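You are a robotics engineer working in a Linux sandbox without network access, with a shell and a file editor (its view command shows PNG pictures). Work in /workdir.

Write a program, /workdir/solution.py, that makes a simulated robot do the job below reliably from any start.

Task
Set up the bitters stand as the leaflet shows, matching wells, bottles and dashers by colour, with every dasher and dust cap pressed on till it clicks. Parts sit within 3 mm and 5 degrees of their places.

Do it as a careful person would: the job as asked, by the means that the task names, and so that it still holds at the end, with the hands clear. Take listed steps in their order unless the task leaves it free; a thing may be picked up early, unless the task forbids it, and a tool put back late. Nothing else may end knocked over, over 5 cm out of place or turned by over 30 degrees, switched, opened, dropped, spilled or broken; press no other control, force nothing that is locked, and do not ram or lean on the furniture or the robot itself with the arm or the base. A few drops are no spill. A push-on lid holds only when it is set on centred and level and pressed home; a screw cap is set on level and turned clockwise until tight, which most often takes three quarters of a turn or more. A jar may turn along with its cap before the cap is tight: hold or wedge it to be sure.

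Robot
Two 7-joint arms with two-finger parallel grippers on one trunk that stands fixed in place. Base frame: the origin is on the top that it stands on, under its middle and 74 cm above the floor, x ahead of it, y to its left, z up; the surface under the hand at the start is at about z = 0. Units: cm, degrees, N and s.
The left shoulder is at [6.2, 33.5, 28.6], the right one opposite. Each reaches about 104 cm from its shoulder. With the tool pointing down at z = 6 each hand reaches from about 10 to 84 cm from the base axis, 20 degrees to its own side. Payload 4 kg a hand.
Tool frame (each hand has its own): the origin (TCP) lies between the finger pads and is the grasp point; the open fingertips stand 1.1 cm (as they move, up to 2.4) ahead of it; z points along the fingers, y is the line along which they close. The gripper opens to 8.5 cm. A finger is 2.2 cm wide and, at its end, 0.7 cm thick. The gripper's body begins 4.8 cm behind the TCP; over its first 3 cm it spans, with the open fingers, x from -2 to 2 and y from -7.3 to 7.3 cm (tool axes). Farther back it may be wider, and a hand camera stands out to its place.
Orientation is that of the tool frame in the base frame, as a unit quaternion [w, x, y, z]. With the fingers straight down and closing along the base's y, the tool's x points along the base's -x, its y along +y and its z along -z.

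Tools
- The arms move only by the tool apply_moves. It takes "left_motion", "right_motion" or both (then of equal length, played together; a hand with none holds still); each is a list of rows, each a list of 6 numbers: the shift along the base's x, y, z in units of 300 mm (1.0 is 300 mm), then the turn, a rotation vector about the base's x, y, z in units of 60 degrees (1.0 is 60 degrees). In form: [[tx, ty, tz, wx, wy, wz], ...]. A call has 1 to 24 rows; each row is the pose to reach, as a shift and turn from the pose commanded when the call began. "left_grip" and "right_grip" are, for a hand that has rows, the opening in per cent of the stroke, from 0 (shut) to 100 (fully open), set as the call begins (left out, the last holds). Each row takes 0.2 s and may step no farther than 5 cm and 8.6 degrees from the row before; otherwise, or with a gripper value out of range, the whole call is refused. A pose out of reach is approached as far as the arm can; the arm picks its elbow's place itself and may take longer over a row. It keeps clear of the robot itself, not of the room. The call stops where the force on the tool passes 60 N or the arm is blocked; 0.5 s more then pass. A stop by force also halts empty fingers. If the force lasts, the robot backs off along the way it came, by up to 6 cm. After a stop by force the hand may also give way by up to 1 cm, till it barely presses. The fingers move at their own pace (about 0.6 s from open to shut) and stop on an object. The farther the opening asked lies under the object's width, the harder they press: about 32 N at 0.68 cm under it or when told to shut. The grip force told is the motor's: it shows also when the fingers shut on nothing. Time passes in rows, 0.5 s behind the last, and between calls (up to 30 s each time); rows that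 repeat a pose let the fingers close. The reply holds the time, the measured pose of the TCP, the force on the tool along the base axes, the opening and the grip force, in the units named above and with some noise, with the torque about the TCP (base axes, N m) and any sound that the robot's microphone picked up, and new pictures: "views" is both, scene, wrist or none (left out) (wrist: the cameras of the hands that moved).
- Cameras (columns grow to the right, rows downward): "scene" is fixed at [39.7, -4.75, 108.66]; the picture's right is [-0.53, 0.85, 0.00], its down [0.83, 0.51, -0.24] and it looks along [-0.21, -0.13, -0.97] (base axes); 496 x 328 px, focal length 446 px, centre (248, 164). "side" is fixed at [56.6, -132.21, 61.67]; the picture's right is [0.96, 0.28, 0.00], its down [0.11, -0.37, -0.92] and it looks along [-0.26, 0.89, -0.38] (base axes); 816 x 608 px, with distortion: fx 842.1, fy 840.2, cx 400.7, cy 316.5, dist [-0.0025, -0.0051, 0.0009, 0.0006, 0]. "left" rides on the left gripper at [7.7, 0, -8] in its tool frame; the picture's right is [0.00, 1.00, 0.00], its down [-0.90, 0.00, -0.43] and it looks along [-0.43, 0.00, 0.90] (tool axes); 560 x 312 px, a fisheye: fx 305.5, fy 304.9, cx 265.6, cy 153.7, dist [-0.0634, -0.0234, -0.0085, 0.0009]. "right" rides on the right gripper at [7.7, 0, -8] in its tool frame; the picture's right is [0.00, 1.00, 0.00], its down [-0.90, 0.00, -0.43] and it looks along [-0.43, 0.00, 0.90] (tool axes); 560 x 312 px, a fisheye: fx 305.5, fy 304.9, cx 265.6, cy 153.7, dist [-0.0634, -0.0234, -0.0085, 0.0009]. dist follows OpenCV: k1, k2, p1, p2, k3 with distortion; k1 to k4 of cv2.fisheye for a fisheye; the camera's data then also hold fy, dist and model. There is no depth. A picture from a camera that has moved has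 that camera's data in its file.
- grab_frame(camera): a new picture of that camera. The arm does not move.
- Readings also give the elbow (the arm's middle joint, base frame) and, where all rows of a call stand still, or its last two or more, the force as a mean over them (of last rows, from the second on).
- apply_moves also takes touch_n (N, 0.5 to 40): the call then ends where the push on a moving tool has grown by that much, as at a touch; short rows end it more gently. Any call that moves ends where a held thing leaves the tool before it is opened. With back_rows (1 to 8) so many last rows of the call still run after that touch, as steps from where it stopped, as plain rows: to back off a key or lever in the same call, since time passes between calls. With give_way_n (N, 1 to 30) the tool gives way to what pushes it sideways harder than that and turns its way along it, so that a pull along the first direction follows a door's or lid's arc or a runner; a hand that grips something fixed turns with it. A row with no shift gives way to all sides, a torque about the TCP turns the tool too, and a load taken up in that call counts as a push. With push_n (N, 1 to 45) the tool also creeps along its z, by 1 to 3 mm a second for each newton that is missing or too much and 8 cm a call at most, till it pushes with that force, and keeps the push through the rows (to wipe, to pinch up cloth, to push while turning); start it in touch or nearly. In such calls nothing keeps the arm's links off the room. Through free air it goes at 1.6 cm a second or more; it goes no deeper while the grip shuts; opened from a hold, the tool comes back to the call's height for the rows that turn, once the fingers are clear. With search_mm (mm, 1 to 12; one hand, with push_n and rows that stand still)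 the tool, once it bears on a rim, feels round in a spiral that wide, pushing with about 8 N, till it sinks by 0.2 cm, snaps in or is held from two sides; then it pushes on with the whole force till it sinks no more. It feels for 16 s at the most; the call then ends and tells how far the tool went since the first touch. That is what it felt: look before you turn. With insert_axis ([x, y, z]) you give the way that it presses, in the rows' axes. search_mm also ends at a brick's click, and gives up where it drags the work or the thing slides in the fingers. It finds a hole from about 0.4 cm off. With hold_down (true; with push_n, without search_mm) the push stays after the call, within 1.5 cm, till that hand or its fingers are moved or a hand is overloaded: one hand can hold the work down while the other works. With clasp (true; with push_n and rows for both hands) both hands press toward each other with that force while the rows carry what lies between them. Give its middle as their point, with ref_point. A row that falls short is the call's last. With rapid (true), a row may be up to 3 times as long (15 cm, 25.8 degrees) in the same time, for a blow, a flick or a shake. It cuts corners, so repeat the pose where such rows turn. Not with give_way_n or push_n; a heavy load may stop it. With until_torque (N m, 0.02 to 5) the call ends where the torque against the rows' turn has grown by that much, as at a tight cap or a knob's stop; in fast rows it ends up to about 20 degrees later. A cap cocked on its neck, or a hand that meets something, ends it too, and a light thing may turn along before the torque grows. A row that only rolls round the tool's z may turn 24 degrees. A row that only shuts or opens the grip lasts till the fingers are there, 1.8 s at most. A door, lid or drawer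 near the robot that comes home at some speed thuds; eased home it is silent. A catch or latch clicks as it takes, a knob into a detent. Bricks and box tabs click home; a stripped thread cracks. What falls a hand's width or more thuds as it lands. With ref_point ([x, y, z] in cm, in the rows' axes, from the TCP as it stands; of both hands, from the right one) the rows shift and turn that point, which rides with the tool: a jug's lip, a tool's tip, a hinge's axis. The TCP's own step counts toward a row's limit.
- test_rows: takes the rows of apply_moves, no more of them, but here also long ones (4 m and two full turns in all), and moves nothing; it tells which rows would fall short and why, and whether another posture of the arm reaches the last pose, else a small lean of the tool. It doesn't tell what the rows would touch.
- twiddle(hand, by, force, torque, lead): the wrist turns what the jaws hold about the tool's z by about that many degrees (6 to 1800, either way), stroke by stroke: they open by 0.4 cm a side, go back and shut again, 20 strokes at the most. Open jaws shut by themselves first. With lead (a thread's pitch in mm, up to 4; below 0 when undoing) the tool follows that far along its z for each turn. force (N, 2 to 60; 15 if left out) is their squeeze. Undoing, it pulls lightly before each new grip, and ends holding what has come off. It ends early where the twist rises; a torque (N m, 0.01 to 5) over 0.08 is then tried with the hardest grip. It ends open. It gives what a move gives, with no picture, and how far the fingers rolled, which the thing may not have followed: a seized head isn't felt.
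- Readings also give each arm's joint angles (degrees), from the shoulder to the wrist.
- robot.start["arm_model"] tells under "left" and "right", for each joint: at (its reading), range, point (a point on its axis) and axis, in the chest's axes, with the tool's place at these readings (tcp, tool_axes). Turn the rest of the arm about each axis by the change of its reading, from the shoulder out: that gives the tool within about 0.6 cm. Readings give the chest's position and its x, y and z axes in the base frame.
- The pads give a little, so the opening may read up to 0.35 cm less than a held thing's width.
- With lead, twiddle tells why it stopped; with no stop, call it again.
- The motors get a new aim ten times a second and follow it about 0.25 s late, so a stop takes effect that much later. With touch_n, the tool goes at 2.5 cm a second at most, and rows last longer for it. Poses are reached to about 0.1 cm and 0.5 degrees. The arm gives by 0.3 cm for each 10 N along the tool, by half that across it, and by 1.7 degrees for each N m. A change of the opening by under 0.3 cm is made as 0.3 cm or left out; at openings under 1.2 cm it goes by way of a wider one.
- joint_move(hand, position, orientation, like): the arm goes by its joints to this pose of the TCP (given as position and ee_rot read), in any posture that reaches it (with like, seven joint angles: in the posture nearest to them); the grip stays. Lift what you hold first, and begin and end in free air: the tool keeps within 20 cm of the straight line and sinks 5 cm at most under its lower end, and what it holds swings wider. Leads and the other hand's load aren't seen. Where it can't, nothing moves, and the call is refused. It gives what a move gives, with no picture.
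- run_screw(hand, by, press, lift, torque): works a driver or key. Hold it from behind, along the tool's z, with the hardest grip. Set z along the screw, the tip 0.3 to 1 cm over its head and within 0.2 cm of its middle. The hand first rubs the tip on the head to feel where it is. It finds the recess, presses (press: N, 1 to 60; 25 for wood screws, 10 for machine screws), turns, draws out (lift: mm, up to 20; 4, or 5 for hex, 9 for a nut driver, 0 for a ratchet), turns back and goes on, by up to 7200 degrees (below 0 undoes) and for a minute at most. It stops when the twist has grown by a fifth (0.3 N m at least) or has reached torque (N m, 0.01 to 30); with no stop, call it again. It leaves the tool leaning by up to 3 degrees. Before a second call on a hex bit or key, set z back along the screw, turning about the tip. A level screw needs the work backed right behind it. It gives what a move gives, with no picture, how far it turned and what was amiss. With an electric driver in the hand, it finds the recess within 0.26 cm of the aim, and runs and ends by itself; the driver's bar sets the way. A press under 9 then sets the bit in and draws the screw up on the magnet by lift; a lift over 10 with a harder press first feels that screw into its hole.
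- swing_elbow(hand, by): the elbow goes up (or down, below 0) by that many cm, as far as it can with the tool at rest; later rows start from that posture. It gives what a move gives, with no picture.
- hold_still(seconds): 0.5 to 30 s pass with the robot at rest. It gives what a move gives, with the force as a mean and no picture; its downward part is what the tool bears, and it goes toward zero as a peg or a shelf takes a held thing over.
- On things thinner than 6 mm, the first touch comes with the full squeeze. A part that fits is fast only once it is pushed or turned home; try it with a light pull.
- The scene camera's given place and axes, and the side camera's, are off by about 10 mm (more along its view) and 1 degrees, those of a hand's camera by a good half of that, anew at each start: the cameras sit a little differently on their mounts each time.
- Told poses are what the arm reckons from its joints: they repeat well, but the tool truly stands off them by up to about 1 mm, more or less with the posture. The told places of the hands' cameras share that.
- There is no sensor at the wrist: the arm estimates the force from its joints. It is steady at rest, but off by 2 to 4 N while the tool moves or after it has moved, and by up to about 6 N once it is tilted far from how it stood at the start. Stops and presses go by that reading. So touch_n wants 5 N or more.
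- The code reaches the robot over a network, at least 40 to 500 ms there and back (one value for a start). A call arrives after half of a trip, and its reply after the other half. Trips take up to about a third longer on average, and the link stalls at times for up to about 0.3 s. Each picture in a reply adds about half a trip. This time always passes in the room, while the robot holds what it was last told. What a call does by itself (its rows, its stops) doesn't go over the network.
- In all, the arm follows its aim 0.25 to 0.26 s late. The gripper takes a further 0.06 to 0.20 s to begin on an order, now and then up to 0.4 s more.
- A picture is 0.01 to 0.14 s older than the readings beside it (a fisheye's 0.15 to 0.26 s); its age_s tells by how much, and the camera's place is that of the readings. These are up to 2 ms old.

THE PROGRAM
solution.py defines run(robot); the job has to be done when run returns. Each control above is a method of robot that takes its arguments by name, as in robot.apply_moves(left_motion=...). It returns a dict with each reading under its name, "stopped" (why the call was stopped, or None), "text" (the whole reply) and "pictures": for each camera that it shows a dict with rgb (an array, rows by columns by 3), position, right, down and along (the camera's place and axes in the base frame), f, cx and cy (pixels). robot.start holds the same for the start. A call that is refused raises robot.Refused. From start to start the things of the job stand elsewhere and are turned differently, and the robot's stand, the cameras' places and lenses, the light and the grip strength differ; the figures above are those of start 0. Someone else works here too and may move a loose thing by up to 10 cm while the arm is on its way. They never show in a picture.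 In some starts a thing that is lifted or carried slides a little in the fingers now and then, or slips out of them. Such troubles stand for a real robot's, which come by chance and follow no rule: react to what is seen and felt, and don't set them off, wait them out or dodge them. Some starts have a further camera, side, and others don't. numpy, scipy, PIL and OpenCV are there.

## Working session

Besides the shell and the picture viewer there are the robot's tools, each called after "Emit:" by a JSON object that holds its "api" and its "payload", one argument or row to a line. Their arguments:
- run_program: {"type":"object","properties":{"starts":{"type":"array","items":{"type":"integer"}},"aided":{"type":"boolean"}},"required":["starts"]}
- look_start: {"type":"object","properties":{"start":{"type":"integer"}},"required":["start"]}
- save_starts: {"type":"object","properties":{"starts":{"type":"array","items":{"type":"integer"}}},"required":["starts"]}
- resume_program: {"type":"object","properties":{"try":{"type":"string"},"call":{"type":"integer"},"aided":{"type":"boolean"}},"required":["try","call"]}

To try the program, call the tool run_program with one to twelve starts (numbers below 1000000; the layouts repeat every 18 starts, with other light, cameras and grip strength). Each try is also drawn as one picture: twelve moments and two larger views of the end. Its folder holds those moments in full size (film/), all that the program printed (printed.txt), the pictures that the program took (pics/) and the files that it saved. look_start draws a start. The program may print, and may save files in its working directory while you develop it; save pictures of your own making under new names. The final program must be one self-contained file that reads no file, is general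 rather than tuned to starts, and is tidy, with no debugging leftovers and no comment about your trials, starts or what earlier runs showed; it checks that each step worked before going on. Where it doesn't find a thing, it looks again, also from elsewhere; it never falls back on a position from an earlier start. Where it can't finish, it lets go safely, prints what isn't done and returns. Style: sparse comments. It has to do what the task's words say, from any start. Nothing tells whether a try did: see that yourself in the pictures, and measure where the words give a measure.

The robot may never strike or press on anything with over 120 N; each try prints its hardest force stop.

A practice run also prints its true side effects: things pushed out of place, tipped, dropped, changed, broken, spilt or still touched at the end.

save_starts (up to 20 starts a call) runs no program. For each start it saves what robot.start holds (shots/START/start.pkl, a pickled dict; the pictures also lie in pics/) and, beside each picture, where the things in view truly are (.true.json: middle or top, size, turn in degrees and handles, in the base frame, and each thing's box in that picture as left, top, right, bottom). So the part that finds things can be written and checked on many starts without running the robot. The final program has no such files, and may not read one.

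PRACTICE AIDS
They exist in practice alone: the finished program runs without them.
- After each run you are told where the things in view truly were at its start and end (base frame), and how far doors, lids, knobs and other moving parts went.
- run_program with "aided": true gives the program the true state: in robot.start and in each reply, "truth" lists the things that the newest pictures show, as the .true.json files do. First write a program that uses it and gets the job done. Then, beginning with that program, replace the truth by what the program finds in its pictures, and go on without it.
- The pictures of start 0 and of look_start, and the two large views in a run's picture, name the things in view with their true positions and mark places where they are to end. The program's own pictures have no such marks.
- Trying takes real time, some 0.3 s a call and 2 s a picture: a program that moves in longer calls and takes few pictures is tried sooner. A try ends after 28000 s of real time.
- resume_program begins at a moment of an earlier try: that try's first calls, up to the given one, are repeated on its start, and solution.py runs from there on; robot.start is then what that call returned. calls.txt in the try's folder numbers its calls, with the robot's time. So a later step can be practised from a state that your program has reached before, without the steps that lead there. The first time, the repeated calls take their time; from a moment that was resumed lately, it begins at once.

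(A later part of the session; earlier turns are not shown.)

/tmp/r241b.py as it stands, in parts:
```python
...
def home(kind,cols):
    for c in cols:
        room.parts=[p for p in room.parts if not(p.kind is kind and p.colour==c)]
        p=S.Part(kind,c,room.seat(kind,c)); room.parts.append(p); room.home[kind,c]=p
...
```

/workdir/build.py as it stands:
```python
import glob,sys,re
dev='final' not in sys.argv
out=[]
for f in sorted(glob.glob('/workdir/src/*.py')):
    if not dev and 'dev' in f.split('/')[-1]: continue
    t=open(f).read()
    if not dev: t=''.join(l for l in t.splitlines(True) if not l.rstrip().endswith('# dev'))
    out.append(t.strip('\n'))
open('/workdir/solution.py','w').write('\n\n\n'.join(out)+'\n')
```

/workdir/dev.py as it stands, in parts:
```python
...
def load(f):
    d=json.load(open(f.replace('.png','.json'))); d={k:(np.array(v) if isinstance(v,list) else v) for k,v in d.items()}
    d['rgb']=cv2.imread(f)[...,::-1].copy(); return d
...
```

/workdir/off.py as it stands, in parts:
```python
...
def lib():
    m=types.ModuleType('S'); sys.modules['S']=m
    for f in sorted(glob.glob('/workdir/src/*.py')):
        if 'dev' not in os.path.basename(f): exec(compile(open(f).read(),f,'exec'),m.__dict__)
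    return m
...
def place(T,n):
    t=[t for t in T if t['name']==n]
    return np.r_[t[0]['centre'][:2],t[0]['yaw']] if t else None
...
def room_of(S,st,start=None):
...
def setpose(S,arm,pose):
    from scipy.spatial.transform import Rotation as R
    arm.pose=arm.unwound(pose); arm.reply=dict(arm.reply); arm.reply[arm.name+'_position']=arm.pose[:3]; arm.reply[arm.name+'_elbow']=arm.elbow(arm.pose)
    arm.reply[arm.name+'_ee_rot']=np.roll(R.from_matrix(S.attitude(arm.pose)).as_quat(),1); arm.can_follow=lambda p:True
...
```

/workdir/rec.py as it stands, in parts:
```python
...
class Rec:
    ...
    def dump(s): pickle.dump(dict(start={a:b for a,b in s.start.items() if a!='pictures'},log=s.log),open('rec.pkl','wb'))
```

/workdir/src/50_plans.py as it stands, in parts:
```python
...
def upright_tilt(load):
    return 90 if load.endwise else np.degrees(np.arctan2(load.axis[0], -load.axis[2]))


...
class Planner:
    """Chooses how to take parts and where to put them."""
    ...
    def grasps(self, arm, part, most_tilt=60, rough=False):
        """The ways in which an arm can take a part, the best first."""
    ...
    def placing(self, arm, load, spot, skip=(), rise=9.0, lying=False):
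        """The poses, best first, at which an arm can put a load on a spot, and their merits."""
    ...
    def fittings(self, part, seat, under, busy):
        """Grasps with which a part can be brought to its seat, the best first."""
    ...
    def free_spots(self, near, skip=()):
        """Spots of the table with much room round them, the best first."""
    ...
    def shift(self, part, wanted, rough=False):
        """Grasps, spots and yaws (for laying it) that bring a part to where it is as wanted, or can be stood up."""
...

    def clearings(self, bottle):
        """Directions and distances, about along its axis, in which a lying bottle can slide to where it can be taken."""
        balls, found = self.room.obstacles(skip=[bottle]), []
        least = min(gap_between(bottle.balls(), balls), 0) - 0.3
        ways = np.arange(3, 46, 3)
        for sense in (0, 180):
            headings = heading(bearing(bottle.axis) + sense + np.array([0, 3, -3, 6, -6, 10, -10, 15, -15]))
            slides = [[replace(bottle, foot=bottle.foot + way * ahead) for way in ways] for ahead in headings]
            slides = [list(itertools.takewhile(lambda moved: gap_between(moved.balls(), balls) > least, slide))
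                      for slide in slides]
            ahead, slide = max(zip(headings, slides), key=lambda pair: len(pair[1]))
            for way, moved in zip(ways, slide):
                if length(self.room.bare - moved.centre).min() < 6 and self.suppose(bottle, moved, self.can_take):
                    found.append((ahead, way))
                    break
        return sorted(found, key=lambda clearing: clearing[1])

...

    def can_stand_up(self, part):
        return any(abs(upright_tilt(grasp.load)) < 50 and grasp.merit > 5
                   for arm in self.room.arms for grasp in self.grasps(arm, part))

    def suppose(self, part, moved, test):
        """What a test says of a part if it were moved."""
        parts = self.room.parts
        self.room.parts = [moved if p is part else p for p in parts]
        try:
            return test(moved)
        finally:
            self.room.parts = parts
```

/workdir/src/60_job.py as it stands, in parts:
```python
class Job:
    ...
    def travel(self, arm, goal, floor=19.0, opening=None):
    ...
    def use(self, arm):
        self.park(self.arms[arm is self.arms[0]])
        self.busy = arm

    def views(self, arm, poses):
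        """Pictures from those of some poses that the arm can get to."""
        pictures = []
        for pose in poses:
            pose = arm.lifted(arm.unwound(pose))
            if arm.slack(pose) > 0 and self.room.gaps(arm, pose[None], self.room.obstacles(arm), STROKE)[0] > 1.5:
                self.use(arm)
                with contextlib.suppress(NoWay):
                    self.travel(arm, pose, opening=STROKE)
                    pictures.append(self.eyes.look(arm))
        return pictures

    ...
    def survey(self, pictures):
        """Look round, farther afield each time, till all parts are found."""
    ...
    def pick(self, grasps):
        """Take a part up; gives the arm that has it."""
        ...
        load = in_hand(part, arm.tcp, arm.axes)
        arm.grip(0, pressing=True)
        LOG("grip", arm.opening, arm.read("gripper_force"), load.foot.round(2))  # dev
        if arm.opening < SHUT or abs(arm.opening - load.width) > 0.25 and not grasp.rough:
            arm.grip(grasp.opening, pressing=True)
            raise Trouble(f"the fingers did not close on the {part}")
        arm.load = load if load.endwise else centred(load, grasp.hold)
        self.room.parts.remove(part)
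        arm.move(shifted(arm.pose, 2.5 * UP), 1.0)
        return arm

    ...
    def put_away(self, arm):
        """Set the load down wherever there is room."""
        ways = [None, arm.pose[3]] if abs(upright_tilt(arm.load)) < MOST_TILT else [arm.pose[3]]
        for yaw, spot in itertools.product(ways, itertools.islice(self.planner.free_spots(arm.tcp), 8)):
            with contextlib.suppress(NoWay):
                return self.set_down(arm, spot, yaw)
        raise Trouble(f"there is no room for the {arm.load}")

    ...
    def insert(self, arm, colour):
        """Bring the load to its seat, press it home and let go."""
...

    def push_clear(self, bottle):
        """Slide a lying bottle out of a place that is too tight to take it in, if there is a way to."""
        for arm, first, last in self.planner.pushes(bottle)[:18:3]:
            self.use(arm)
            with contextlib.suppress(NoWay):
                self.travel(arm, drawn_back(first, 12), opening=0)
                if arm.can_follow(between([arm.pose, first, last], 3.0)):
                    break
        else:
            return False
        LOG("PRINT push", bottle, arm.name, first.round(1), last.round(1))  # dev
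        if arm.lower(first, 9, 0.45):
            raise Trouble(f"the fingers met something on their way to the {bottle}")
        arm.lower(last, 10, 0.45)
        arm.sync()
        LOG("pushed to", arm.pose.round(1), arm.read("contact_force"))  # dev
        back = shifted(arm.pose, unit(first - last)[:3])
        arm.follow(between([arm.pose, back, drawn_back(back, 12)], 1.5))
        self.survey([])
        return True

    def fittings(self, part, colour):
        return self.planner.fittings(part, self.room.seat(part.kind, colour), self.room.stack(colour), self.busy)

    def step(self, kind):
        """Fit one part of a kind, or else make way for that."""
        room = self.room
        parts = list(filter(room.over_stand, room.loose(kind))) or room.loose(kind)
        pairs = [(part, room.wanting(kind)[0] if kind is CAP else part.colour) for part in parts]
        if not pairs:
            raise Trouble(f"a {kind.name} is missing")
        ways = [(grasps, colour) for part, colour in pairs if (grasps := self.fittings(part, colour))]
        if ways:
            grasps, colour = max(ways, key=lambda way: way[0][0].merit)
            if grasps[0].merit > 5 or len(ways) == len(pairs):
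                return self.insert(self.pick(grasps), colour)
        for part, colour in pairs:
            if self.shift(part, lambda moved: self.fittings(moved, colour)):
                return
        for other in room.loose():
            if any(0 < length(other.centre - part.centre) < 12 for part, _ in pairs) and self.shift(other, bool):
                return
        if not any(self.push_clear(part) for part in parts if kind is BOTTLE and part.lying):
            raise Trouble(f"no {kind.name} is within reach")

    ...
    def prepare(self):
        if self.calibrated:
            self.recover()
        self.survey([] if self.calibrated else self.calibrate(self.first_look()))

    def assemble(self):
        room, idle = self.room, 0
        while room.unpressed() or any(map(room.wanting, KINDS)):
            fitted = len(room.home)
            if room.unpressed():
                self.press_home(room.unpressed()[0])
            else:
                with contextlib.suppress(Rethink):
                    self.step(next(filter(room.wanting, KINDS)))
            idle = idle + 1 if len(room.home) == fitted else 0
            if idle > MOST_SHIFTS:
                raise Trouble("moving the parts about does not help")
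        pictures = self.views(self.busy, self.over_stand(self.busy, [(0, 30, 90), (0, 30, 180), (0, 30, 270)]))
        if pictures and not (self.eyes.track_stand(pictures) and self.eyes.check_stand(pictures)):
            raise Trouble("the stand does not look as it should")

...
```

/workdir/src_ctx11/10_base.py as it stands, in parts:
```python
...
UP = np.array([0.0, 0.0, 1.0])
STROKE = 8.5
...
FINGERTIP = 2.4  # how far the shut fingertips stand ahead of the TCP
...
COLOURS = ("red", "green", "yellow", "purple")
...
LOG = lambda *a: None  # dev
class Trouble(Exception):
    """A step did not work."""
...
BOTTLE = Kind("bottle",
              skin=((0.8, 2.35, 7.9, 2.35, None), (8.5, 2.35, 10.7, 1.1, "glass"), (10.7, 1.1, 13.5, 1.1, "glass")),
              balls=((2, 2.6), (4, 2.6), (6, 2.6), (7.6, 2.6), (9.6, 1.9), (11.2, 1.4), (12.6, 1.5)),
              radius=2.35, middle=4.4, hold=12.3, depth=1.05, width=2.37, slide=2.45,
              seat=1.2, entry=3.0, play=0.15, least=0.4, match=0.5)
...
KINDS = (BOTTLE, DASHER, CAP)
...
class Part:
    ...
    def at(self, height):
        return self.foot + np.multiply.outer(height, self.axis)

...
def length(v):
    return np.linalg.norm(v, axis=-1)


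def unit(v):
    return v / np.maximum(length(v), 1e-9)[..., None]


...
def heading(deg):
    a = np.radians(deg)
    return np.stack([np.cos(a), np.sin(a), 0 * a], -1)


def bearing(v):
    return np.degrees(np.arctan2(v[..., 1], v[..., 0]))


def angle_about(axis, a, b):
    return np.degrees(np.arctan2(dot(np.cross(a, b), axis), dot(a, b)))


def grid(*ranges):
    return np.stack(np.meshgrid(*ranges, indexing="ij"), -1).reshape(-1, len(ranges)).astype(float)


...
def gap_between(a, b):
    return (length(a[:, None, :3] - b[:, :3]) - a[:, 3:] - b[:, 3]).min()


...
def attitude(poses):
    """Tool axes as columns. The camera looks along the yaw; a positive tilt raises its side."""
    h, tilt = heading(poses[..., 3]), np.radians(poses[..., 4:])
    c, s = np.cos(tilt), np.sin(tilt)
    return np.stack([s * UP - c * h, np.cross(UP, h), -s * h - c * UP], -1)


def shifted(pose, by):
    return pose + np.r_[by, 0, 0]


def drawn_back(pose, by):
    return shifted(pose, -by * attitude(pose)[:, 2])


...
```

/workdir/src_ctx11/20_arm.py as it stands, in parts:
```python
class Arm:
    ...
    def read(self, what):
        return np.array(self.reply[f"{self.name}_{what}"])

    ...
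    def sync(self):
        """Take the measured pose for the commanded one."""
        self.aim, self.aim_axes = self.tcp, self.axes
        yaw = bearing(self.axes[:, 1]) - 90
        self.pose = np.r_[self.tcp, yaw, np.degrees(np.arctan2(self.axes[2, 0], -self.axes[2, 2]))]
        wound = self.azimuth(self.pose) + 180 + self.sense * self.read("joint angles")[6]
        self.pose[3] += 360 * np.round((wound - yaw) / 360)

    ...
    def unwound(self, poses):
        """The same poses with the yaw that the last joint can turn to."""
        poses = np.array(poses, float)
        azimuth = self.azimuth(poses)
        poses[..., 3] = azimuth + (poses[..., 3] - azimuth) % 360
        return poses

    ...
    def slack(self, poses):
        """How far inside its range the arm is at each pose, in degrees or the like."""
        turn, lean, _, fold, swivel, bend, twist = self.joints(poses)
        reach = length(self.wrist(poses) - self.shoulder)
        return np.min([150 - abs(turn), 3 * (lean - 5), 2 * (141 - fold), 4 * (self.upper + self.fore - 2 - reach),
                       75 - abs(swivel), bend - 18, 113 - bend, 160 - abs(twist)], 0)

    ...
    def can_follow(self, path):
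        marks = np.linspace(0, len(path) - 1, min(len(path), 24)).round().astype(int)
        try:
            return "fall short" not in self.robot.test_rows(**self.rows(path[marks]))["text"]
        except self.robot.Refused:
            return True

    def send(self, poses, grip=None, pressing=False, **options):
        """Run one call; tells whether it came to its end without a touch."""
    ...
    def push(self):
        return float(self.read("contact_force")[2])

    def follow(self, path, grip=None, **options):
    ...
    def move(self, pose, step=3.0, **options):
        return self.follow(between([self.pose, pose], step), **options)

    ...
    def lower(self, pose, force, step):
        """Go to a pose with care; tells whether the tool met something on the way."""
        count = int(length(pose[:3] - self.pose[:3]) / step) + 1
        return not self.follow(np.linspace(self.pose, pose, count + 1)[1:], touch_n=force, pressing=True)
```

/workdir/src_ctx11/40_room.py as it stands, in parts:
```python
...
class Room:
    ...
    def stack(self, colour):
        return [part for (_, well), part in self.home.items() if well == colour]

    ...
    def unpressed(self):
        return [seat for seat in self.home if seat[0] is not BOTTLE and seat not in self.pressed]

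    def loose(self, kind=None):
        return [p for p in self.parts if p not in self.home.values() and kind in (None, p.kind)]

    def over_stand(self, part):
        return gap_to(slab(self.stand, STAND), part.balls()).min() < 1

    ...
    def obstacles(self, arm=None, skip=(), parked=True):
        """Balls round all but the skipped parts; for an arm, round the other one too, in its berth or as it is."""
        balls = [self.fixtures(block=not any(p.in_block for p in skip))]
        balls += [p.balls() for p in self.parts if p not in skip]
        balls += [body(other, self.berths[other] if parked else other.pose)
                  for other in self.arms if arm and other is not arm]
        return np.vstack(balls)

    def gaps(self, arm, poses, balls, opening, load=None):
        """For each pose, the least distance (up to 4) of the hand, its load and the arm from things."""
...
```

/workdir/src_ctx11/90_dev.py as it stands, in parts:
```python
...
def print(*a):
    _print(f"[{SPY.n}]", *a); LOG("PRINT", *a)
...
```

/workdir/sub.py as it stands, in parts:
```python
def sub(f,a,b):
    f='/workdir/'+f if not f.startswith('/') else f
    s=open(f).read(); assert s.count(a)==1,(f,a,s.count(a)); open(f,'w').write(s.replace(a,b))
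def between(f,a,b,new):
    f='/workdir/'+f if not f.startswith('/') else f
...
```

```bash
cd /workdir && ./py - <<'E'
from sub import sub, between
between('src/50_plans.py','    def clearings(self, bottle):','    def can_stand_up(self, part):','''    def lanes(self, bottle):
        """Directions, about along its axis, and distances in which a lying bottle can slide to a roomy place."""
        balls, ways = self.room.obstacles(skip=[bottle]), np.arange(3, 46, 3)
        least = min(gap_between(bottle.balls(), balls), 0) - 0.3
        for sense in (0, 180):
            headings = heading(bearing(bottle.axis) + sense + np.array([0, 3, -3, 6, -6, 10, -10, 15, -15]))
            slides = [list(itertools.takewhile(lambda moved: gap_between(moved.balls(), balls) > least,
                                               (replace(bottle, foot=bottle.foot + way * ahead) for way in ways)))
                      for ahead in headings]
            ahead, slide = max(zip(headings, slides), key=lambda pair: len(pair[1]))
            for way, moved in zip(ways, slide):
                if length(self.room.bare - moved.centre).min() < 6 and self.suppose(bottle, moved, self.can_take):
                    yield ahead, way
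                    break

    def pushes(self, part):
        """Arms and their first and last poses for pushing a lying bottle clear with shut fingers, the best first."""
        found = []
        lanes = self.lanes(part) if part.kind is BOTTLE and part.lying else ()
        for (ahead, way), arm in itertools.product(lanes, self.room.arms):
            by_foot = ahead @ part.axis > 0
            end, heights = (part.foot, (1.6, 3.0)) if by_foot else (part.at(BOTTLE.height), (1.6,))
            balls, others = self.room.obstacles(arm), self.room.obstacles(arm, [part])
            for tips in grid([end[0]], [end[1]], heights, bearing(ahead) + np.arange(0, 360, 15), range(-50, 51, 10)):
                first = arm.unwound(drawn_back(shifted(tips, -3 * ahead), FINGERTIP))
                last = shifted(first, (way + 2) * ahead)
                down, up = (np.linspace(pose, drawn_back(pose, 12), 5) for pose in (first, last))
                merit = self.merit(arm, down, balls, 0)
                if merit > 0:
                    merit = min(merit, self.merit(arm, np.vstack([between([first, last], 2.0), up]), others, 0),
                                self.merit(arm, up[-1:], others, STROKE))
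                if merit > 0:
                    found.append((merit + by_foot - way / 20 - abs(tips[4]) / 60, arm, first, last))
        return [push[1:] for push in sorted(found, key=lambda push: -push[0])]

    def can_free(self, part, gone):
        """Whether a part could be moved if some others were gone."""
        with self.room.supposed([other for other in self.room.parts if other not in gone]):
            return any(self.pushes(part)) or any(self.shift(part, bool))

    def can_take(self, bottle):
        return any(grasp.hold == BOTTLE.middle and grasp.merit > 5
                   for arm in self.room.arms for grasp in self.grasps(arm, bottle))

''')
between('src/50_plans.py','''        parts = self.room.parts
        self.room.parts = [moved''',None,'''        with self.room.supposed([moved if p is part else p for p in self.room.parts]):
            return test(moved)
''')
sub('src/40_room.py','''    def over_stand(self, part):
''','''    @contextlib.contextmanager
    def supposed(self, parts):
        real, self.parts = self.parts, parts
        try:
            yield
        finally:
            self.parts = real

    def over_stand(self, part):
''')
between('src/60_job.py','    def push_clear(self, bottle):','    def fittings(self, part, colour):','''    def push_clear(self, part):
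        """Slide a part out of a place that is too tight to take it in, if there is a way to."""
        for arm, first, last in self.planner.pushes(part)[:18:3]:
            self.use(arm)
            with contextlib.suppress(NoWay):
                self.travel(arm, drawn_back(first, 12), opening=0)
                if arm.can_follow(between([arm.pose, first, last], 3.0)):
                    break
        else:
            return False
        LOG("PRINT push", part, arm.name, first.round(1), last.round(1))  # dev
        if arm.lower(first, 9, 0.45):
            raise Trouble(f"the fingers met something on their way to the {part}")
        arm.lower(last, 10, 0.45)
        arm.sync()
        LOG("pushed to", arm.pose.round(1), arm.read("contact_force"))  # dev
        back = shifted(arm.pose, unit(first - last)[:3])
        arm.follow(between([arm.pose, back, drawn_back(back, 12)], 1.5))
        self.survey([])
        return True

    def free(self, part):
        """Get a part out of a tight place, if need be after taking bare bottles out of the stand."""
        room, planner = self.room, self.planner
        bare = [stack[0] for stack in map(room.stack, COLOURS) if len(stack) == 1]
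        bare.sort(key=lambda bottle: -length(bottle.centre - part.centre))
        while not (self.push_clear(part) or self.shift(part, bool)):
            if not bare or not planner.can_free(part, bare):
                return False
            bottle = room.home.pop((BOTTLE, bare.pop().colour))
            LOG("PRINT unseat", bottle)  # dev
            if not self.shift(bottle, lambda moved: self.fittings(moved, moved.colour) and planner.can_free(part, bare)):
                return False
        return True

''')
sub('src/60_job.py','''        if not any(self.push_clear(part) for part in parts if kind is BOTTLE and part.lying):
''','''        if not any(map(self.free, parts)):
''')
sub('src/60_job.py','''        arm.move(shifted(arm.pose, 2.5 * UP), 1.0)
''','''        arm.move(shifted(arm.pose, (2.5 + part.kind.entry * self.room.over_stand(part)) * UP), 1.0)
''')
sub('src/60_job.py','''        room, idle = self.room, 0
        while room.unpressed() or any(map(room.wanting, KINDS)):
            fitted = len(room.home)
''','''        room, idle, fitted = self.room, 0, 0
        while room.unpressed() or any(map(room.wanting, KINDS)):
            fitted = max(fitted, len(room.home))
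''')
sub('src/60_job.py','''            idle = idle + 1 if len(room.home) == fitted else 0
''','''            idle = 0 if len(room.home) > fitted else idle + 1
''')
E
cat > scen/against.py <<'E'
class Enough(Exception): pass
_step2, _ST = Job.step, {"n": 0}
def _lay(job, part, rng, side):
    room = job.room
    G = [g for arm in job.arms for g in job.planner.grasps(arm, part) if g.hold == BOTTLE.middle]
    G.sort(key=lambda g: -g.merit)
    if not G: return False
    arm = job.pick(G); load = arm.load
    u = heading(room.stand[2]); v = np.cross(UP, u); v *= np.sign(v[:2] @ (room.leaflet - room.stand)[:2])
    t = upright_tilt(load); t = t - 90 * np.sign(t)
    for k in range(1500):
        spot = np.r_[room.stand[:2], 0] + rng.uniform(-9, 9) * u + side * (5.7 if side < 0 else 5.2) * v + (6.9 + k / 250) * UP
        pose = np.r_[0, 0, 0, room.stand[2] + 180 * rng.integers(2), t]
        pose[:3] = spot - attitude(pose) @ load.centre
        pose = arm.unwound(pose)
        if arm.slack(pose) > 2 and room.gaps(arm, np.array([pose, shifted(pose, 6 * UP)]), room.obstacles(arm), load.width + 1.2).min() > 0.0: break
    else:
        print("no pose to lay"); job.put_away(arm); return False
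    job.travel(arm, shifted(pose, 6 * UP), floor=0); arm.move(pose, 1.0)
    arm.load = None; arm.send(np.array([arm.pose] * 6), grip=load.width + 1.2, pressing=True); arm.move(drawn_back(pose, 9), 1.5)
    return True
def step2(job, kind):
    if kind is not BOTTLE: raise Enough()
    room = job.room
    rng = _ST.setdefault("rng", np.random.default_rng(int(SPY.start["pictures"]["left"]["rgb"].sum())))
    lying = [p for p in room.loose(BOTTLE) if p.lying]
    if _ST["n"] == 0 and not lying:
        ways = [g for p in room.loose(BOTTLE) if (g := job.fittings(p, p.colour))]
        arm = job.pick(ways[int(rng.integers(len(ways)))])
        for spot in itertools.islice(job.planner.free_spots(arm.tcp), 6):
            poses = job.planner.placing(arm, arm.load, spot)[0] + [0, 0, 1.5, 0, 40]
            poses = poses[arm.slack(poses) > 0]
            poses = poses[room.gaps(arm, poses, room.obstacles(arm), 4, arm.load) > 0.5] if len(poses) else poses
            if len(poses):
                job.travel(arm, poses[int(rng.integers(len(poses)))], floor=0); break
        arm.load = None
        arm.send(np.array([arm.pose] * 6), grip=5, pressing=True)
        return job.prepare()
    if _ST["n"] == 0:
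        side = rng.choice([-1, 1]) if SIDE is None else SIDE
        if _lay(job, lying[0], rng, side) or _ST.setdefault("k", 0) > 1:
            _ST["n"] = 1; job.prepare()
            for p in room.loose(BOTTLE):
                if p.lying: print("LAID side", side, p, ((p.centre - np.r_[room.stand[:2], 0]) @ np.array([heading(room.stand[2]), heading(room.stand[2] + 90), UP]).T).round(1), round(angle_about(UP, heading(room.stand[2]), p.axis * [1, 1, 0])))
            return
        _ST["k"] += 1
        job.shift(lying[0], bool); return
    _step2(job, kind)
SIDE = None
Job.step = step2
_work2 = Job.work
def work2(job):
    try: _work2(job)
    except Enough: job.room.wanting = lambda kind: []
Job.work = work2
MOST_SHIFTS = 12
E
cp scen/against.py src/95_dev_scenario.py; python3 build.py
cat > /tmp/r252e.py <<'E'
import sys; sys.path.insert(0,'/workdir')
from off import *
S=lib(); room,arms=room_of(S,pickle.load(open('/tmp/st252.pkl','rb')))
for a in arms: setpose(S,a,room.berths[a])
b=room.loose(S.BOTTLE)[0]; pl=S.Planner(room)
bare=sorted(room.home.values(),key=lambda p:S.length(p.centre-b.centre))
for n in range(4):
    with room.supposed([p for p in room.parts if p not in bare[:n]]):
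        t=time.time(); U=pl.pushes(b); print(n,len(U),round(time.time()-t),[(a.name,f,l) for a,f,l in U[:1]])
t=time.time(); print(pl.can_free(b,bare),time.time()-t)
E
./py /tmp/r252e.py
```

```text
0 0 8 []
1 0 8 []
2 0 9 []
3 5 8 [('left', array([ 20.57,  10.13,   3.96,  48.42, -10.  ]), array([ 44.51, -11.11,   3.96,  48.42, -10.  ]))]
True 7.973951101303101
```

```bash
cd /workdir && ./py - <<'E'
from sub import sub
sub('src/50_plans.py','least = min(gap_between(bottle.balls(), balls), 0) - 0.3','least = min(gap_between(bottle.balls(), balls), -0.5) - 0.3')
E
python3 build.py; ./py /tmp/r252e.py
```

```text
0 0 9 []
1 0 9 []
2 29 9 [('right', array([ 35.43,  -2.5 ,   5.4 , 363.42,   0.  ]), array([ 18.23,  12.76,   5.4 , 363.42,   0.  ]))]
3 56 9 [('right', array([ 35.43,  -2.5 ,   5.4 , 363.42,   0.  ]), array([ 18.23,  12.76,   5.4 , 363.42,   0.  ]))]
True 10.789753913879395
```

Emit:
{"api": "run_program", "payload": {
  "starts": [18,19,23,26,29,31]
}}

```text
start 18: the program ran to its end; ended at 636 s after 401 calls; force stops 0; side effects: none; picture: runs/057_start18/film.png
truly, at the start (base frame, cm): bitters stand middle [27.5, -4.1, 2.1], turned -44.0 degrees; red bitters bottle middle [7.2, -8.4, 6.8], turned -96.0 degrees; green bitters bottle middle [11.7, 20.4, 6.8], turned 31.0 degrees; yellow bitters bottle middle [1.3, 13.4, 6.8], turned 135.0 degrees; purple bitters bottle middle [10.0, 0.2, 6.8], turned -137.0 degrees; red dasher middle [32.5, -21.8, 3.0], turned 101.0 degrees; dust cap middle [48.5, -25.8, 1.1], turned 154.0 degrees; green dasher middle [19.8, -18.5, 3.0], turned -2.0 degrees; dust cap middle [45.3, -19.9, 1.1], turned 112.0 degrees; yellow dasher middle [40.1, -47.6, 3.0], turned 103.0 degrees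; dust cap middle [44.3, -24.4, 1.1], turned 92.0 degrees; purple dasher middle [32.8, -29.6, 3.6], turned 135.0 degrees; dust cap middle [53.0, -26.5, 1.1], turned 146.0 degrees; leaflet middle [42.4, 8.3, 13.3], turned -42.0 degrees; white button middle [53.6, -51.1, 0.9], turned -45.0 degrees; blue button middle [57.7, -47.0, 0.9], turned -45.0 degrees
truly, at the end (base frame, cm): bitters stand middle [27.5, -4.1, 2.1], turned -44.0 degrees; red bitters bottle middle [19.6, 3.6, 8.0], turned -95.0 degrees; green bitters bottle middle [24.9, -1.6, 8.0], turned 46.0 degrees; yellow bitters bottle middle [30.1, -6.8, 8.0], turned 15.0 degrees; purple bitters bottle middle [35.4, -11.9, 8.0], turned -137.0 degrees; red dasher middle [32.5, -21.8, 3.0], turned 101.0 degrees; dust cap middle [48.5, -25.8, 1.1], turned 154.0 degrees; green dasher middle [19.8, -18.5, 3.0], turned -2.0 degrees; dust cap middle [45.3, -19.9, 1.1], turned 112.0 degrees; yellow dasher middle [40.1, -47.6, 3.0], turned 103.0 degrees; dust cap middle [44.3, -24.4, 1.1], turned 92.0 degrees; purple dasher middle [32.8, -29.6, 3.6], turned 135.0 degrees; dust cap middle [53.0, -26.5, 1.1], turned 146.0 degrees
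[231] LAID side -1 yellow bottle [  0.4 -12.3   2.4] -176
[401] end: home 4, sim 636s real 590s cpu 92s

start 19: the program ran to its end; ended at 1228 s after 595 calls; force stops 0; side effects: none; picture: runs/057_start19/film.png
truly, at the start (base frame, cm): bitters stand middle [36.3, 3.6, 2.1], turned -88.0 degrees; red bitters bottle middle [15.3, 9.8, 6.8], turned 122.0 degrees; green bitters bottle middle [26.4, 32.5, 6.8], turned 2.0 degrees; yellow bitters bottle middle [16.5, 18.6, 6.8], turned -1.0 degrees; purple bitters bottle middle [27.5, 23.7, 6.8], turned -34.0 degrees; red dasher middle [26.5, -16.2, 3.0], turned 30.0 degrees; dust cap middle [44.2, -22.0, 1.1], turned 70.0 degrees; green dasher middle [28.4, -9.3, 3.0], turned -94.0 degrees; dust cap middle [28.2, -35.9, 1.1], turned 5.0 degrees; yellow dasher middle [8.1, -20.8, 3.0], turned 32.0 degrees; dust cap middle [49.3, -17.9, 1.1], turned -148.0 degrees; purple dasher middle [17.0, -7.6, 3.6], turned 92.0 degrees; dust cap middle [40.7, -18.6, 1.1], turned 34.0 degrees; leaflet middle [58.2, 14.4, 13.3], turned -83.0 degrees; nozzle middle [36.3, -48.6, 2.5], turned 172.0 degrees; nozzle rest middle [36.3, -49.5, 0.7], turned -90.0 degrees
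truly, at the end (base frame, cm): bitters stand middle [36.3, 3.6, 2.1], turned -88.0 degrees; red bitters bottle middle [35.8, 14.7, 8.0], turned 121.0 degrees; green bitters bottle middle [36.1, 7.3, 8.0], turned 2.0 degrees; yellow bitters bottle middle [36.4, -0.1, 8.0], turned 0.0 degrees; purple bitters bottle middle [36.8, -7.5, 8.0], turned 60.0 degrees; red dasher middle [26.5, -16.2, 3.0], turned 30.0 degrees; dust cap middle [44.2, -22.0, 1.1], turned 70.0 degrees; green dasher middle [28.4, -9.3, 3.0], turned -94.0 degrees; dust cap middle [28.2, -35.9, 1.1], turned 5.0 degrees; yellow dasher middle [8.1, -20.8, 3.0], turned 32.0 degrees; dust cap middle [49.3, -17.9, 1.1], turned -148.0 degrees; purple dasher middle [17.0, -7.6, 3.6], turned 92.0 degrees; dust cap middle [40.7, -18.6, 1.1], turned 34.0 degrees
[222] LAID side 1 purple bottle [ 0.9 11.8  2.5] -176
[595] end: home 4, sim 1228s real 1176s cpu 273s

start 23: the program ran to its end; ended at 626 s after 352 calls; force stops 0; side effects: none; picture: runs/057_start23/film.png
truly, at the start (base frame, cm): bitters stand middle [39.4, 5.3, 2.1], turned -88.0 degrees; red bitters bottle middle [15.6, 29.6, 6.8], turned -131.0 degrees; green bitters bottle middle [32.8, 44.6, 6.8], turned -107.0 degrees; yellow bitters bottle middle [24.2, 38.2, 6.8], turned -70.0 degrees; purple bitters bottle middle [27.2, 16.2, 6.8], turned 5.0 degrees; red dasher middle [12.4, -10.7, 3.0], turned 161.0 degrees; dust cap middle [40.9, -22.3, 1.1], turned 98.0 degrees; green dasher middle [29.2, -7.1, 3.0], turned 142.0 degrees; dust cap middle [30.1, -15.6, 1.1], turned 93.0 degrees; yellow dasher middle [13.4, -21.2, 3.0], turned -20.0 degrees; dust cap middle [35.9, -21.6, 1.1], turned -171.0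 degrees; purple dasher middle [30.6, -0.1, 3.0], turned -82.0 degrees; dust cap middle [48.1, -20.5, 1.1], turned 171.0 degrees; leaflet middle [59.3, 8.4, 13.3], turned -85.0 degrees; nozzle middle [36.3, -48.6, 2.5], turned 172.0 degrees; nozzle rest middle [36.3, -49.5, 0.7], turned -90.0 degrees
truly, at the end (base frame, cm): bitters stand middle [39.4, 5.3, 2.1], turned -88.0 degrees; red bitters bottle middle [38.9, 16.5, 8.0], turned -129.0 degrees; green bitters bottle middle [39.2, 9.0, 8.0], turned -51.0 degrees; yellow bitters bottle middle [39.4, 1.6, 8.0], turned -70.0 degrees; purple bitters bottle middle [39.7, -5.8, 8.0], turned 4.0 degrees; red dasher middle [12.4, -10.7, 3.0], turned 161.0 degrees; dust cap middle [40.9, -22.3, 1.1], turned 98.0 degrees; green dasher middle [29.2, -7.1, 3.0], turned 142.0 degrees; dust cap middle [30.1, -15.6, 1.1], turned 93.0 degrees; yellow dasher middle [13.4, -21.2, 3.0], turned -20.0 degrees; dust cap middle [35.9, -21.6, 1.1], turned -171.0 degrees; purple dasher middle [12.7, -0.2, 1.4], turned 99.0 degrees; dust cap middle [48.1, -20.5, 1.1], turned 171.0 degrees
[225] LAID side -1 green bottle [  4.8 -18.8   2.4] -178
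[352] end: home 4, sim 626s real 574s cpu 92s

start 26: the program ran to its end; ended at 751 s after 385 calls; force stops 0; side effects: none; picture: runs/057_start26/film.png
truly, at the start (base frame, cm): bitters stand middle [36.4, -9.4, 2.1], turned -102.0 degrees; red bitters bottle middle [18.0, 12.1, 6.8], turned 101.0 degrees; green bitters bottle middle [33.4, 29.5, 6.8], turned -2.0 degrees; yellow bitters bottle middle [18.2, 35.0, 6.8], turned -16.0 degrees; purple bitters bottle middle [34.4, 17.0, 6.8], turned 136.0 degrees; red dasher middle [18.4, -26.3, 3.0], turned -15.0 degrees; dust cap middle [36.5, -27.6, 1.1], turned -44.0 degrees; green dasher middle [25.0, -3.9, 3.0], turned 141.0 degrees; dust cap middle [37.8, -38.3, 1.1], turned -34.0 degrees; yellow dasher middle [28.3, -46.4, 1.3], turned -163.0 degrees; dust cap middle [42.0, -28.9, 1.1], turned 108.0 degrees; purple dasher middle [22.5, -15.0, 3.0], turned 16.0 degrees; dust cap middle [45.3, -32.9, 1.1], turned -133.0 degrees; leaflet middle [61.3, -7.9, 13.3], turned -92.0 degrees; nozzle middle [36.3, -58.6, 2.5], turned 172.0 degrees; nozzle rest middle [36.3, -59.5, 0.7], turned -90.0 degrees
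truly, at the end (base frame, cm): bitters stand middle [36.4, -9.4, 2.1], turned -102.0 degrees; red bitters bottle middle [38.8, 1.4, 8.0], turned 30.0 degrees; green bitters bottle middle [37.2, -5.7, 8.0], turned -2.0 degrees; yellow bitters bottle middle [35.5, -13.0, 8.0], turned 30.0 degrees; purple bitters bottle middle [34.0, -20.2, 8.0], turned 136.0 degrees; red dasher middle [18.4, -26.3, 3.0], turned -15.0 degrees; dust cap middle [36.5, -27.6, 1.1], turned -44.0 degrees; green dasher middle [25.0, -3.9, 3.0], turned 141.0 degrees; dust cap middle [37.8, -38.3, 1.1], turned -34.0 degrees; yellow dasher middle [28.3, -46.4, 1.3], turned -163.0 degrees; dust cap middle [42.0, -28.9, 1.1], turned 108.0 degrees; purple dasher middle [22.5, -15.0, 3.0], turned 16.0 degrees; dust cap middle [45.3, -32.9, 1.1], turned -133.0 degrees
[215] LAID side 1 red bottle [ 4.2 14.2  2.4] -173
[385] end: home 4, sim 751s real 696s cpu 130s

start 29: the program ran to its end; ended at 1039 s after 555 calls; force stops 0; side effects: none; picture: runs/057_start29/film.png
truly, at the start (base frame, cm): bitters stand middle [33.6, -9.8, 2.1], turned -98.0 degrees; red bitters bottle middle [13.3, 3.8, 6.8], turned 23.0 degrees; green bitters bottle middle [29.7, 21.5, 6.8], turned 0.0 degrees; yellow bitters bottle middle [17.1, 31.0, 6.8], turned 131.0 degrees; purple bitters bottle middle [21.1, 3.4, 6.8], turned 12.0 degrees; red dasher middle [4.5, -18.5, 3.0], turned -101.0 degrees; dust cap middle [23.7, -16.7, 1.1], turned -3.0 degrees; green dasher middle [23.8, -11.9, 3.0], turned -39.0 degrees; dust cap middle [23.9, -31.1, 1.1], turned -27.0 degrees; yellow dasher middle [22.1, -44.3, 3.0], turned -137.0 degrees; dust cap middle [31.8, -32.0, 1.1], turned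 170.0 degrees; purple dasher middle [16.0, -24.6, 3.6], turned 87.0 degrees; dust cap middle [42.3, -42.6, 1.1], turned 56.0 degrees; leaflet middle [55.6, -0.3, 13.3], turned -92.0 degrees; nozzle middle [31.3, -58.6, 2.5], turned 172.0 degrees; nozzle rest middle [31.3, -59.5, 0.7], turned -90.0 degrees
truly, at the end (base frame, cm): bitters stand middle [33.6, -9.8, 2.1], turned -98.0 degrees; red bitters bottle middle [35.1, 1.1, 8.0], turned 23.0 degrees; green bitters bottle middle [34.1, -6.2, 8.0], turned 0.0 degrees; yellow bitters bottle middle [33.1, -13.4, 8.0], turned 135.0 degrees; purple bitters bottle middle [32.1, -20.9, 8.0], turned 11.0 degrees; red dasher middle [4.5, -18.5, 3.0], turned -101.0 degrees; dust cap middle [17.9, -16.0, 0.7], turned 87.0 degrees; green dasher middle [15.2, -8.6, 1.4], turned -126.0 degrees; dust cap middle [23.9, -31.1, 1.1], turned -27.0 degrees; yellow dasher middle [22.1, -44.3, 3.0], turned -137.0 degrees; dust cap middle [31.8, -32.0, 1.1], turned 170.0 degrees; purple dasher middle [15.8, -24.9, 3.6], turned 87.0 degrees; dust cap middle [42.3, -42.6, 1.1], turned 56.0 degrees
[295] LAID side -1 yellow bottle [  7.4 -11.3   2.3] 180
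[403] Setback: the right arm did not get there: it fell short.
[555] end: home 4, sim 1038s real 967s cpu 186s

start 31: the program ran to its end; ended at 1104 s after 488 calls; force stops 0; side effects: none; picture: runs/057_start31/film.png
truly, at the start (base frame, cm): bitters stand middle [41.0, 3.8, 2.1], turned -92.0 degrees; red bitters bottle middle [24.7, 28.2, 6.8], turned -90.0 degrees; green bitters bottle middle [30.2, 38.1, 6.8], turned -137.0 degrees; yellow bitters bottle middle [15.3, 28.1, 6.8], turned 150.0 degrees; purple bitters bottle middle [29.3, 15.7, 6.8], turned -171.0 degrees; red dasher middle [10.6, -10.8, 3.6], turned 92.0 degrees; dust cap middle [32.7, -20.3, 1.1], turned 89.0 degrees; green dasher middle [10.2, 0.7, 3.6], turned 92.0 degrees; dust cap middle [21.7, -17.2, 1.1], turned 126.0 degrees; yellow dasher middle [23.1, -34.7, 3.0], turned 146.0 degrees; dust cap middle [36.7, -21.4, 1.1], turned 55.0 degrees; purple dasher middle [20.5, -9.7, 3.0], turned -82.0 degrees; dust cap middle [39.4, -16.8, 1.1], turned -12.0 degrees; leaflet middle [60.7, 2.9, 13.3], turned -93.0 degrees; nozzle middle [36.3, -48.6, 2.5], turned 172.0 degrees; nozzle rest middle [36.3, -49.5, 0.7], turned -90.0 degrees
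truly, at the end (base frame, cm): bitters stand middle [41.0, 3.8, 2.1], turned -92.0 degrees; red bitters bottle middle [41.4, 15.0, 8.0], turned -90.0 degrees; green bitters bottle middle [41.1, 7.5, 8.0], turned -122.0 degrees; yellow bitters bottle middle [40.9, 0.0, 8.0], turned 150.0 degrees; purple bitters bottle middle [40.5, -7.2, 8.0], turned -149.0 degrees; red dasher middle [10.6, -10.8, 3.6], turned 92.0 degrees; dust cap middle [32.7, -20.3, 1.1], turned 89.0 degrees; green dasher middle [10.2, 0.7, 3.6], turned 92.0 degrees; dust cap middle [21.7, -17.2, 1.1], turned 126.0 degrees; yellow dasher middle [23.1, -34.7, 3.0], turned 146.0 degrees; dust cap middle [36.7, -21.4, 1.1], turned 55.0 degrees; purple dasher middle [20.5, -9.7, 3.0], turned -82.0 degrees; dust cap middle [39.4, -16.8, 1.1], turned -12.0 degrees
[216] LAID side 1 purple bottle [0.2 8.5 2.3] -1
[488] end: home 4, sim 1104s real 1016s cpu 214s
```

```bash
cd /workdir && sed -i 's/side \* (5.7 if side < 0 else 5.2) \* v/side * 6.25 * v/' scen/against.py && rm src/95_dev_scenario.py && python3 build.py && ./py - <<'E'
import pickle
st=pickle.load(open('/tmp/st252.pkl','rb')); st['n']=242; st['t']=378
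pickle.dump(st,open('/workdir/st252.pkl','wb')); open('/workdir/resume.txt','w').write('/workdir/st252.pkl')
E
for s in 19 31; do echo == $s; grep -E "shift|pick |set down|PRINT|load " runs/057_start$s/log.txt | cut -c1-170 | tail -32; done; echo; grep -B6 -A2 "fell short" runs/057_start29/log.txt | cut -c1-200
```

```text
== 19
[318 602s] PRINT unseat green bottle
[318 602s] shift green bottle [23. 23.  0.] None
[322 636s] pick green bottle right [ 36.    7.3  14.6 120.    0. ] 4.6 7.1
[334 654s] load [-0.05  0.01  0.06] -0.0 0.7 2.32
[337 662s] set down 0.04802902495292294 1.4
[340 666s] PRINT unseat red bottle
[340 666s] shift red bottle [35. 29.  0.] None
[344 699s] pick red bottle right [ 35.9  14.5  14.6 120.  -15. ] 4.6 6.4
[356 714s] load [-0.02  0.03  0.09] -0.0 0.66 2.37
[359 722s] set down 0.015882806564727403 2.5
[372 762s] PRINT push purple bottle left [ 48.9  -4.4   5.4  39.6 -10. ] [ 43.1  30.1   5.4  39.6 -10. ]
[431 919s] pick red bottle left [ 35.2  28.8  13.3 105.  -15. ] 4.6 10.3
[443 933s] load [ 0.01 -0.01  0.  ] 0.0 0.66 2.32
[445 936s] load [-0.01  0.02 -0.04] -0.0 0.59 2.32
[457 959s] pick yellow bottle left [ 22.1  10.7  13.3 105.  -15. ] 4.6 10.4
[468 972s] load [-0.02  0.01  0.01] -0.0 0.57 2.32
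[470 975s] load [ 0.04  0.01 -0.01] 0.0 0.63 2.32
[486 1018s] pick green bottle right [ 23.1  23.   13.3 120.    0. ] 4.6 10.1
[498 1034s] load [-0.03  0.02  0.04] 0.0 0.78 2.37
[500 1037s] load [-0.    0.02  0.06] 0.0 0.76 2.37
[507 1052s] shift purple bottle [34. 32.  0.] 135.0
[516 1075s] pick purple bottle left [ 46.1  43.9   3.2 258.2   0. ] 4.6 3.0
[528 1095s] load [-0.06 -0.07 -0.01] 0.0 0.38 2.24
[531 1102s] set down -0.18006938947770612 2.4
[534 1107s] shift purple bottle [27. 35.  0.] None
[544 1134s] pick purple bottle right [ 34.6  31.5   3.1 315.   45. ] 6.9 6.3
[557 1159s] load [-0.07  0.   -0.02] 0.0 0.74 4.56
[560 1166s] set down 0.1795884843721911 4.8
[569 1180s] pick purple bottle right [ 27.1  34.7  13.3 105.  -15. ] 4.6 10.3
[581 1198s] load [-0.02  0.05 -0.05] -0.0 0.7 2.28
[583 1201s] load [-0.08 -0.03  0.03] 0.0 0.59 2.28
[595 1228s] PRINT end: home 4, sim 1228s real 1176s cpu 273s
== 31
[232 494s] load [-0.   -0.03 -0.01] 0.0 0.69 2.37
[249 543s] pick red bottle right [ 24.8  28.2  13.3 105.    0. ] 4.6 10.0
[260 560s] load [0.01 0.06 0.02] 0.0 0.78 2.28
[262 564s] load [ 0.01 -0.03  0.03] 0.0 0.72 2.28
[273 588s] pick yellow bottle right [ 15.6  27.6  13.2 120.  -30. ] 4.6 9.6
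[285 607s] load [-0.05 -0.01 -0.01] 0.0 0.49 2.39
[287 611s] load [-0.07  0.06 -0.04] 0.0 0.71 2.39
[294 629s] PRINT unseat yellow bottle
[294 629s] shift yellow bottle [27.  4.  0.] None
[298 663s] pick yellow bottle right [ 40.9  -0.   14.5 120.    0. ] 4.6 7.1
[311 682s] load [-0.05  0.03  0.06] 0.0 0.84 2.32
[314 691s] set down 0.058751488078248926 1.3
[317 696s] PRINT unseat green bottle
[317 696s] shift green bottle [27. 16.  0.] None
[321 730s] pick green bottle right [ 41.3   7.6  14.7 120.    0. ] 4.6 7.1
[333 749s] load [-0.09  0.03  0.03] -0.0 0.71 2.28
[336 758s] set down 0.1633050434585801 1.1
[350 800s] PRINT push purple bottle left [ 49.5  10.5   5.4  11.5 -10. ] [ 48.  -15.4   5.4  11.5 -10. ]
[387 904s] pick yellow bottle right [ 27.1   4.   13.3 345.    0. ] 4.6 11.1
[398 920s] load [0.06 0.02 0.01] -0.0 0.56 2.28
[400 925s] load [ 0.01  0.03 -0.08] -0.0 0.66 2.28
[411 949s] pick green bottle right [ 27.1  16.   13.3 345.    0. ] 4.6 11.1
[423 967s] load [ 0.02  0.04 -0.06] 0.0 0.75 2.37
[425 971s] load [ 0.02 -0.02  0.06] -0.0 0.55 2.37
[432 988s] shift purple bottle [27. -1.  0.] None
[437 998s] pick purple bottle right [ 48.6 -22.    3.3 273.3  30. ] 6.9 6.7
[450 1022s] load [-0.02  0.01 -0.08] -0.0 0.57 4.55
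[453 1032s] set down -0.13904729977652242 -0.1
[462 1050s] pick purple bottle right [ 27.   -1.   13.4 315.    0. ] 4.6 11.1
[474 1068s] load [-0.02  0.04  0.01] 0.0 0.54 2.28
[476 1072s] load [-0.05 -0.01  0.04] -0.0 0.58 2.28
[488 1104s] PRINT end: home 4, sim 1104s real 1016s cpu 214s

[368 717s] shift yellow bottle [23. 10.  0.] None
[377 744s] pick yellow bottle right [ 21.5 -15.1   3.1 261.8 -45. ] 5.4 2.8
[378 744s] track yellow bottle [ 0.12 -0.11  0.01] 0.78 0.4
[382 752s] track yellow bottle [-0.08 -0.05  0.03] 0.63 0.27
[384 755s] grip 4.55 30.5 [-3.06  0.02  4.32]
[401 787s] load [ 0.01  0.   -0.1 ] 0.0 0.16 4.55
[403 790s] PRINT Setback: the right arm did not get there: it fell short.
[410 798s] load [-0.04  0.    0.01] 0.0 0.09 4.55
[417 804s] load [-0.04  0.09  0.14] 0.0 0.24 4.55
```

Emit:
{"api": "resume_program", "payload": {
  "try": "056_start252",
  "call": 242
}}

```text
start 252: the program ran to its end; ended at 1365 s after 577 calls; force stops 0; side effects: none; picture: runs/058_start252/film.png
truly, at the start (base frame, cm): bitters stand middle [27.5, -4.1, 2.1], turned -44.0 degrees; red bitters bottle middle [7.2, -8.4, 6.8], turned -96.0 degrees; green bitters bottle middle [11.7, 20.4, 6.8], turned 31.0 degrees; yellow bitters bottle middle [1.3, 13.4, 6.8], turned 135.0 degrees; purple bitters bottle middle [10.0, 0.2, 6.8], turned -137.0 degrees; red dasher middle [32.5, -21.8, 3.0], turned 101.0 degrees; dust cap middle [48.5, -25.8, 1.1], turned 154.0 degrees; green dasher middle [19.8, -18.5, 3.0], turned -2.0 degrees; dust cap middle [45.3, -19.9, 1.1], turned 112.0 degrees; yellow dasher middle [40.1, -47.6, 3.0], turned 103.0 degrees; dust cap middle [44.3, -24.4, 1.1], turned 92.0 degrees; purple dasher middle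 [32.8, -29.6, 3.6], turned 135.0 degrees; dust cap middle [53.0, -26.5, 1.1], turned 146.0 degrees; leaflet middle [42.4, 8.3, 13.3], turned -42.0 degrees; white button middle [53.6, -51.1, 0.9], turned -45.0 degrees; drying block middle [34.9, -31.6, 1.0], turned -45.0 degrees
truly, at the end (base frame, cm): bitters stand middle [27.5, -4.1, 2.1], turned -44.0 degrees; red bitters bottle middle [19.6, 3.7, 8.0], turned -77.0 degrees; green bitters bottle middle [24.9, -1.6, 8.0], turned -153.0 degrees; yellow bitters bottle middle [30.2, -6.6, 8.0], turned 135.0 degrees; purple bitters bottle middle [35.6, -11.9, 8.0], turned -45.0 degrees; red dasher middle [19.6, 3.7, 16.3], turned 101.0 degrees; dust cap middle [24.9, -1.6, 18.9], turned 155.0 degrees; green dasher middle [24.9, -1.6, 16.3], turned -1.0 degrees; dust cap middle [30.2, -6.6, 18.9], turned 112.0 degrees; yellow dasher middle [30.2, -6.6, 16.3], turned 103.0 degrees; dust cap middle [35.6, -11.9, 18.9], turned 92.0 degrees; purple dasher middle [35.6, -11.9, 16.3], turned 136.0 degrees; dust cap middle [19.6, 3.7, 18.9], turned 147.0 degrees
[459] Setback: the green bottle slipped out of the fingers.
[550] Setback: the yellow dasher is no longer where it was.
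[819] end: home 12, sim 1365s real 914s cpu 201s
```

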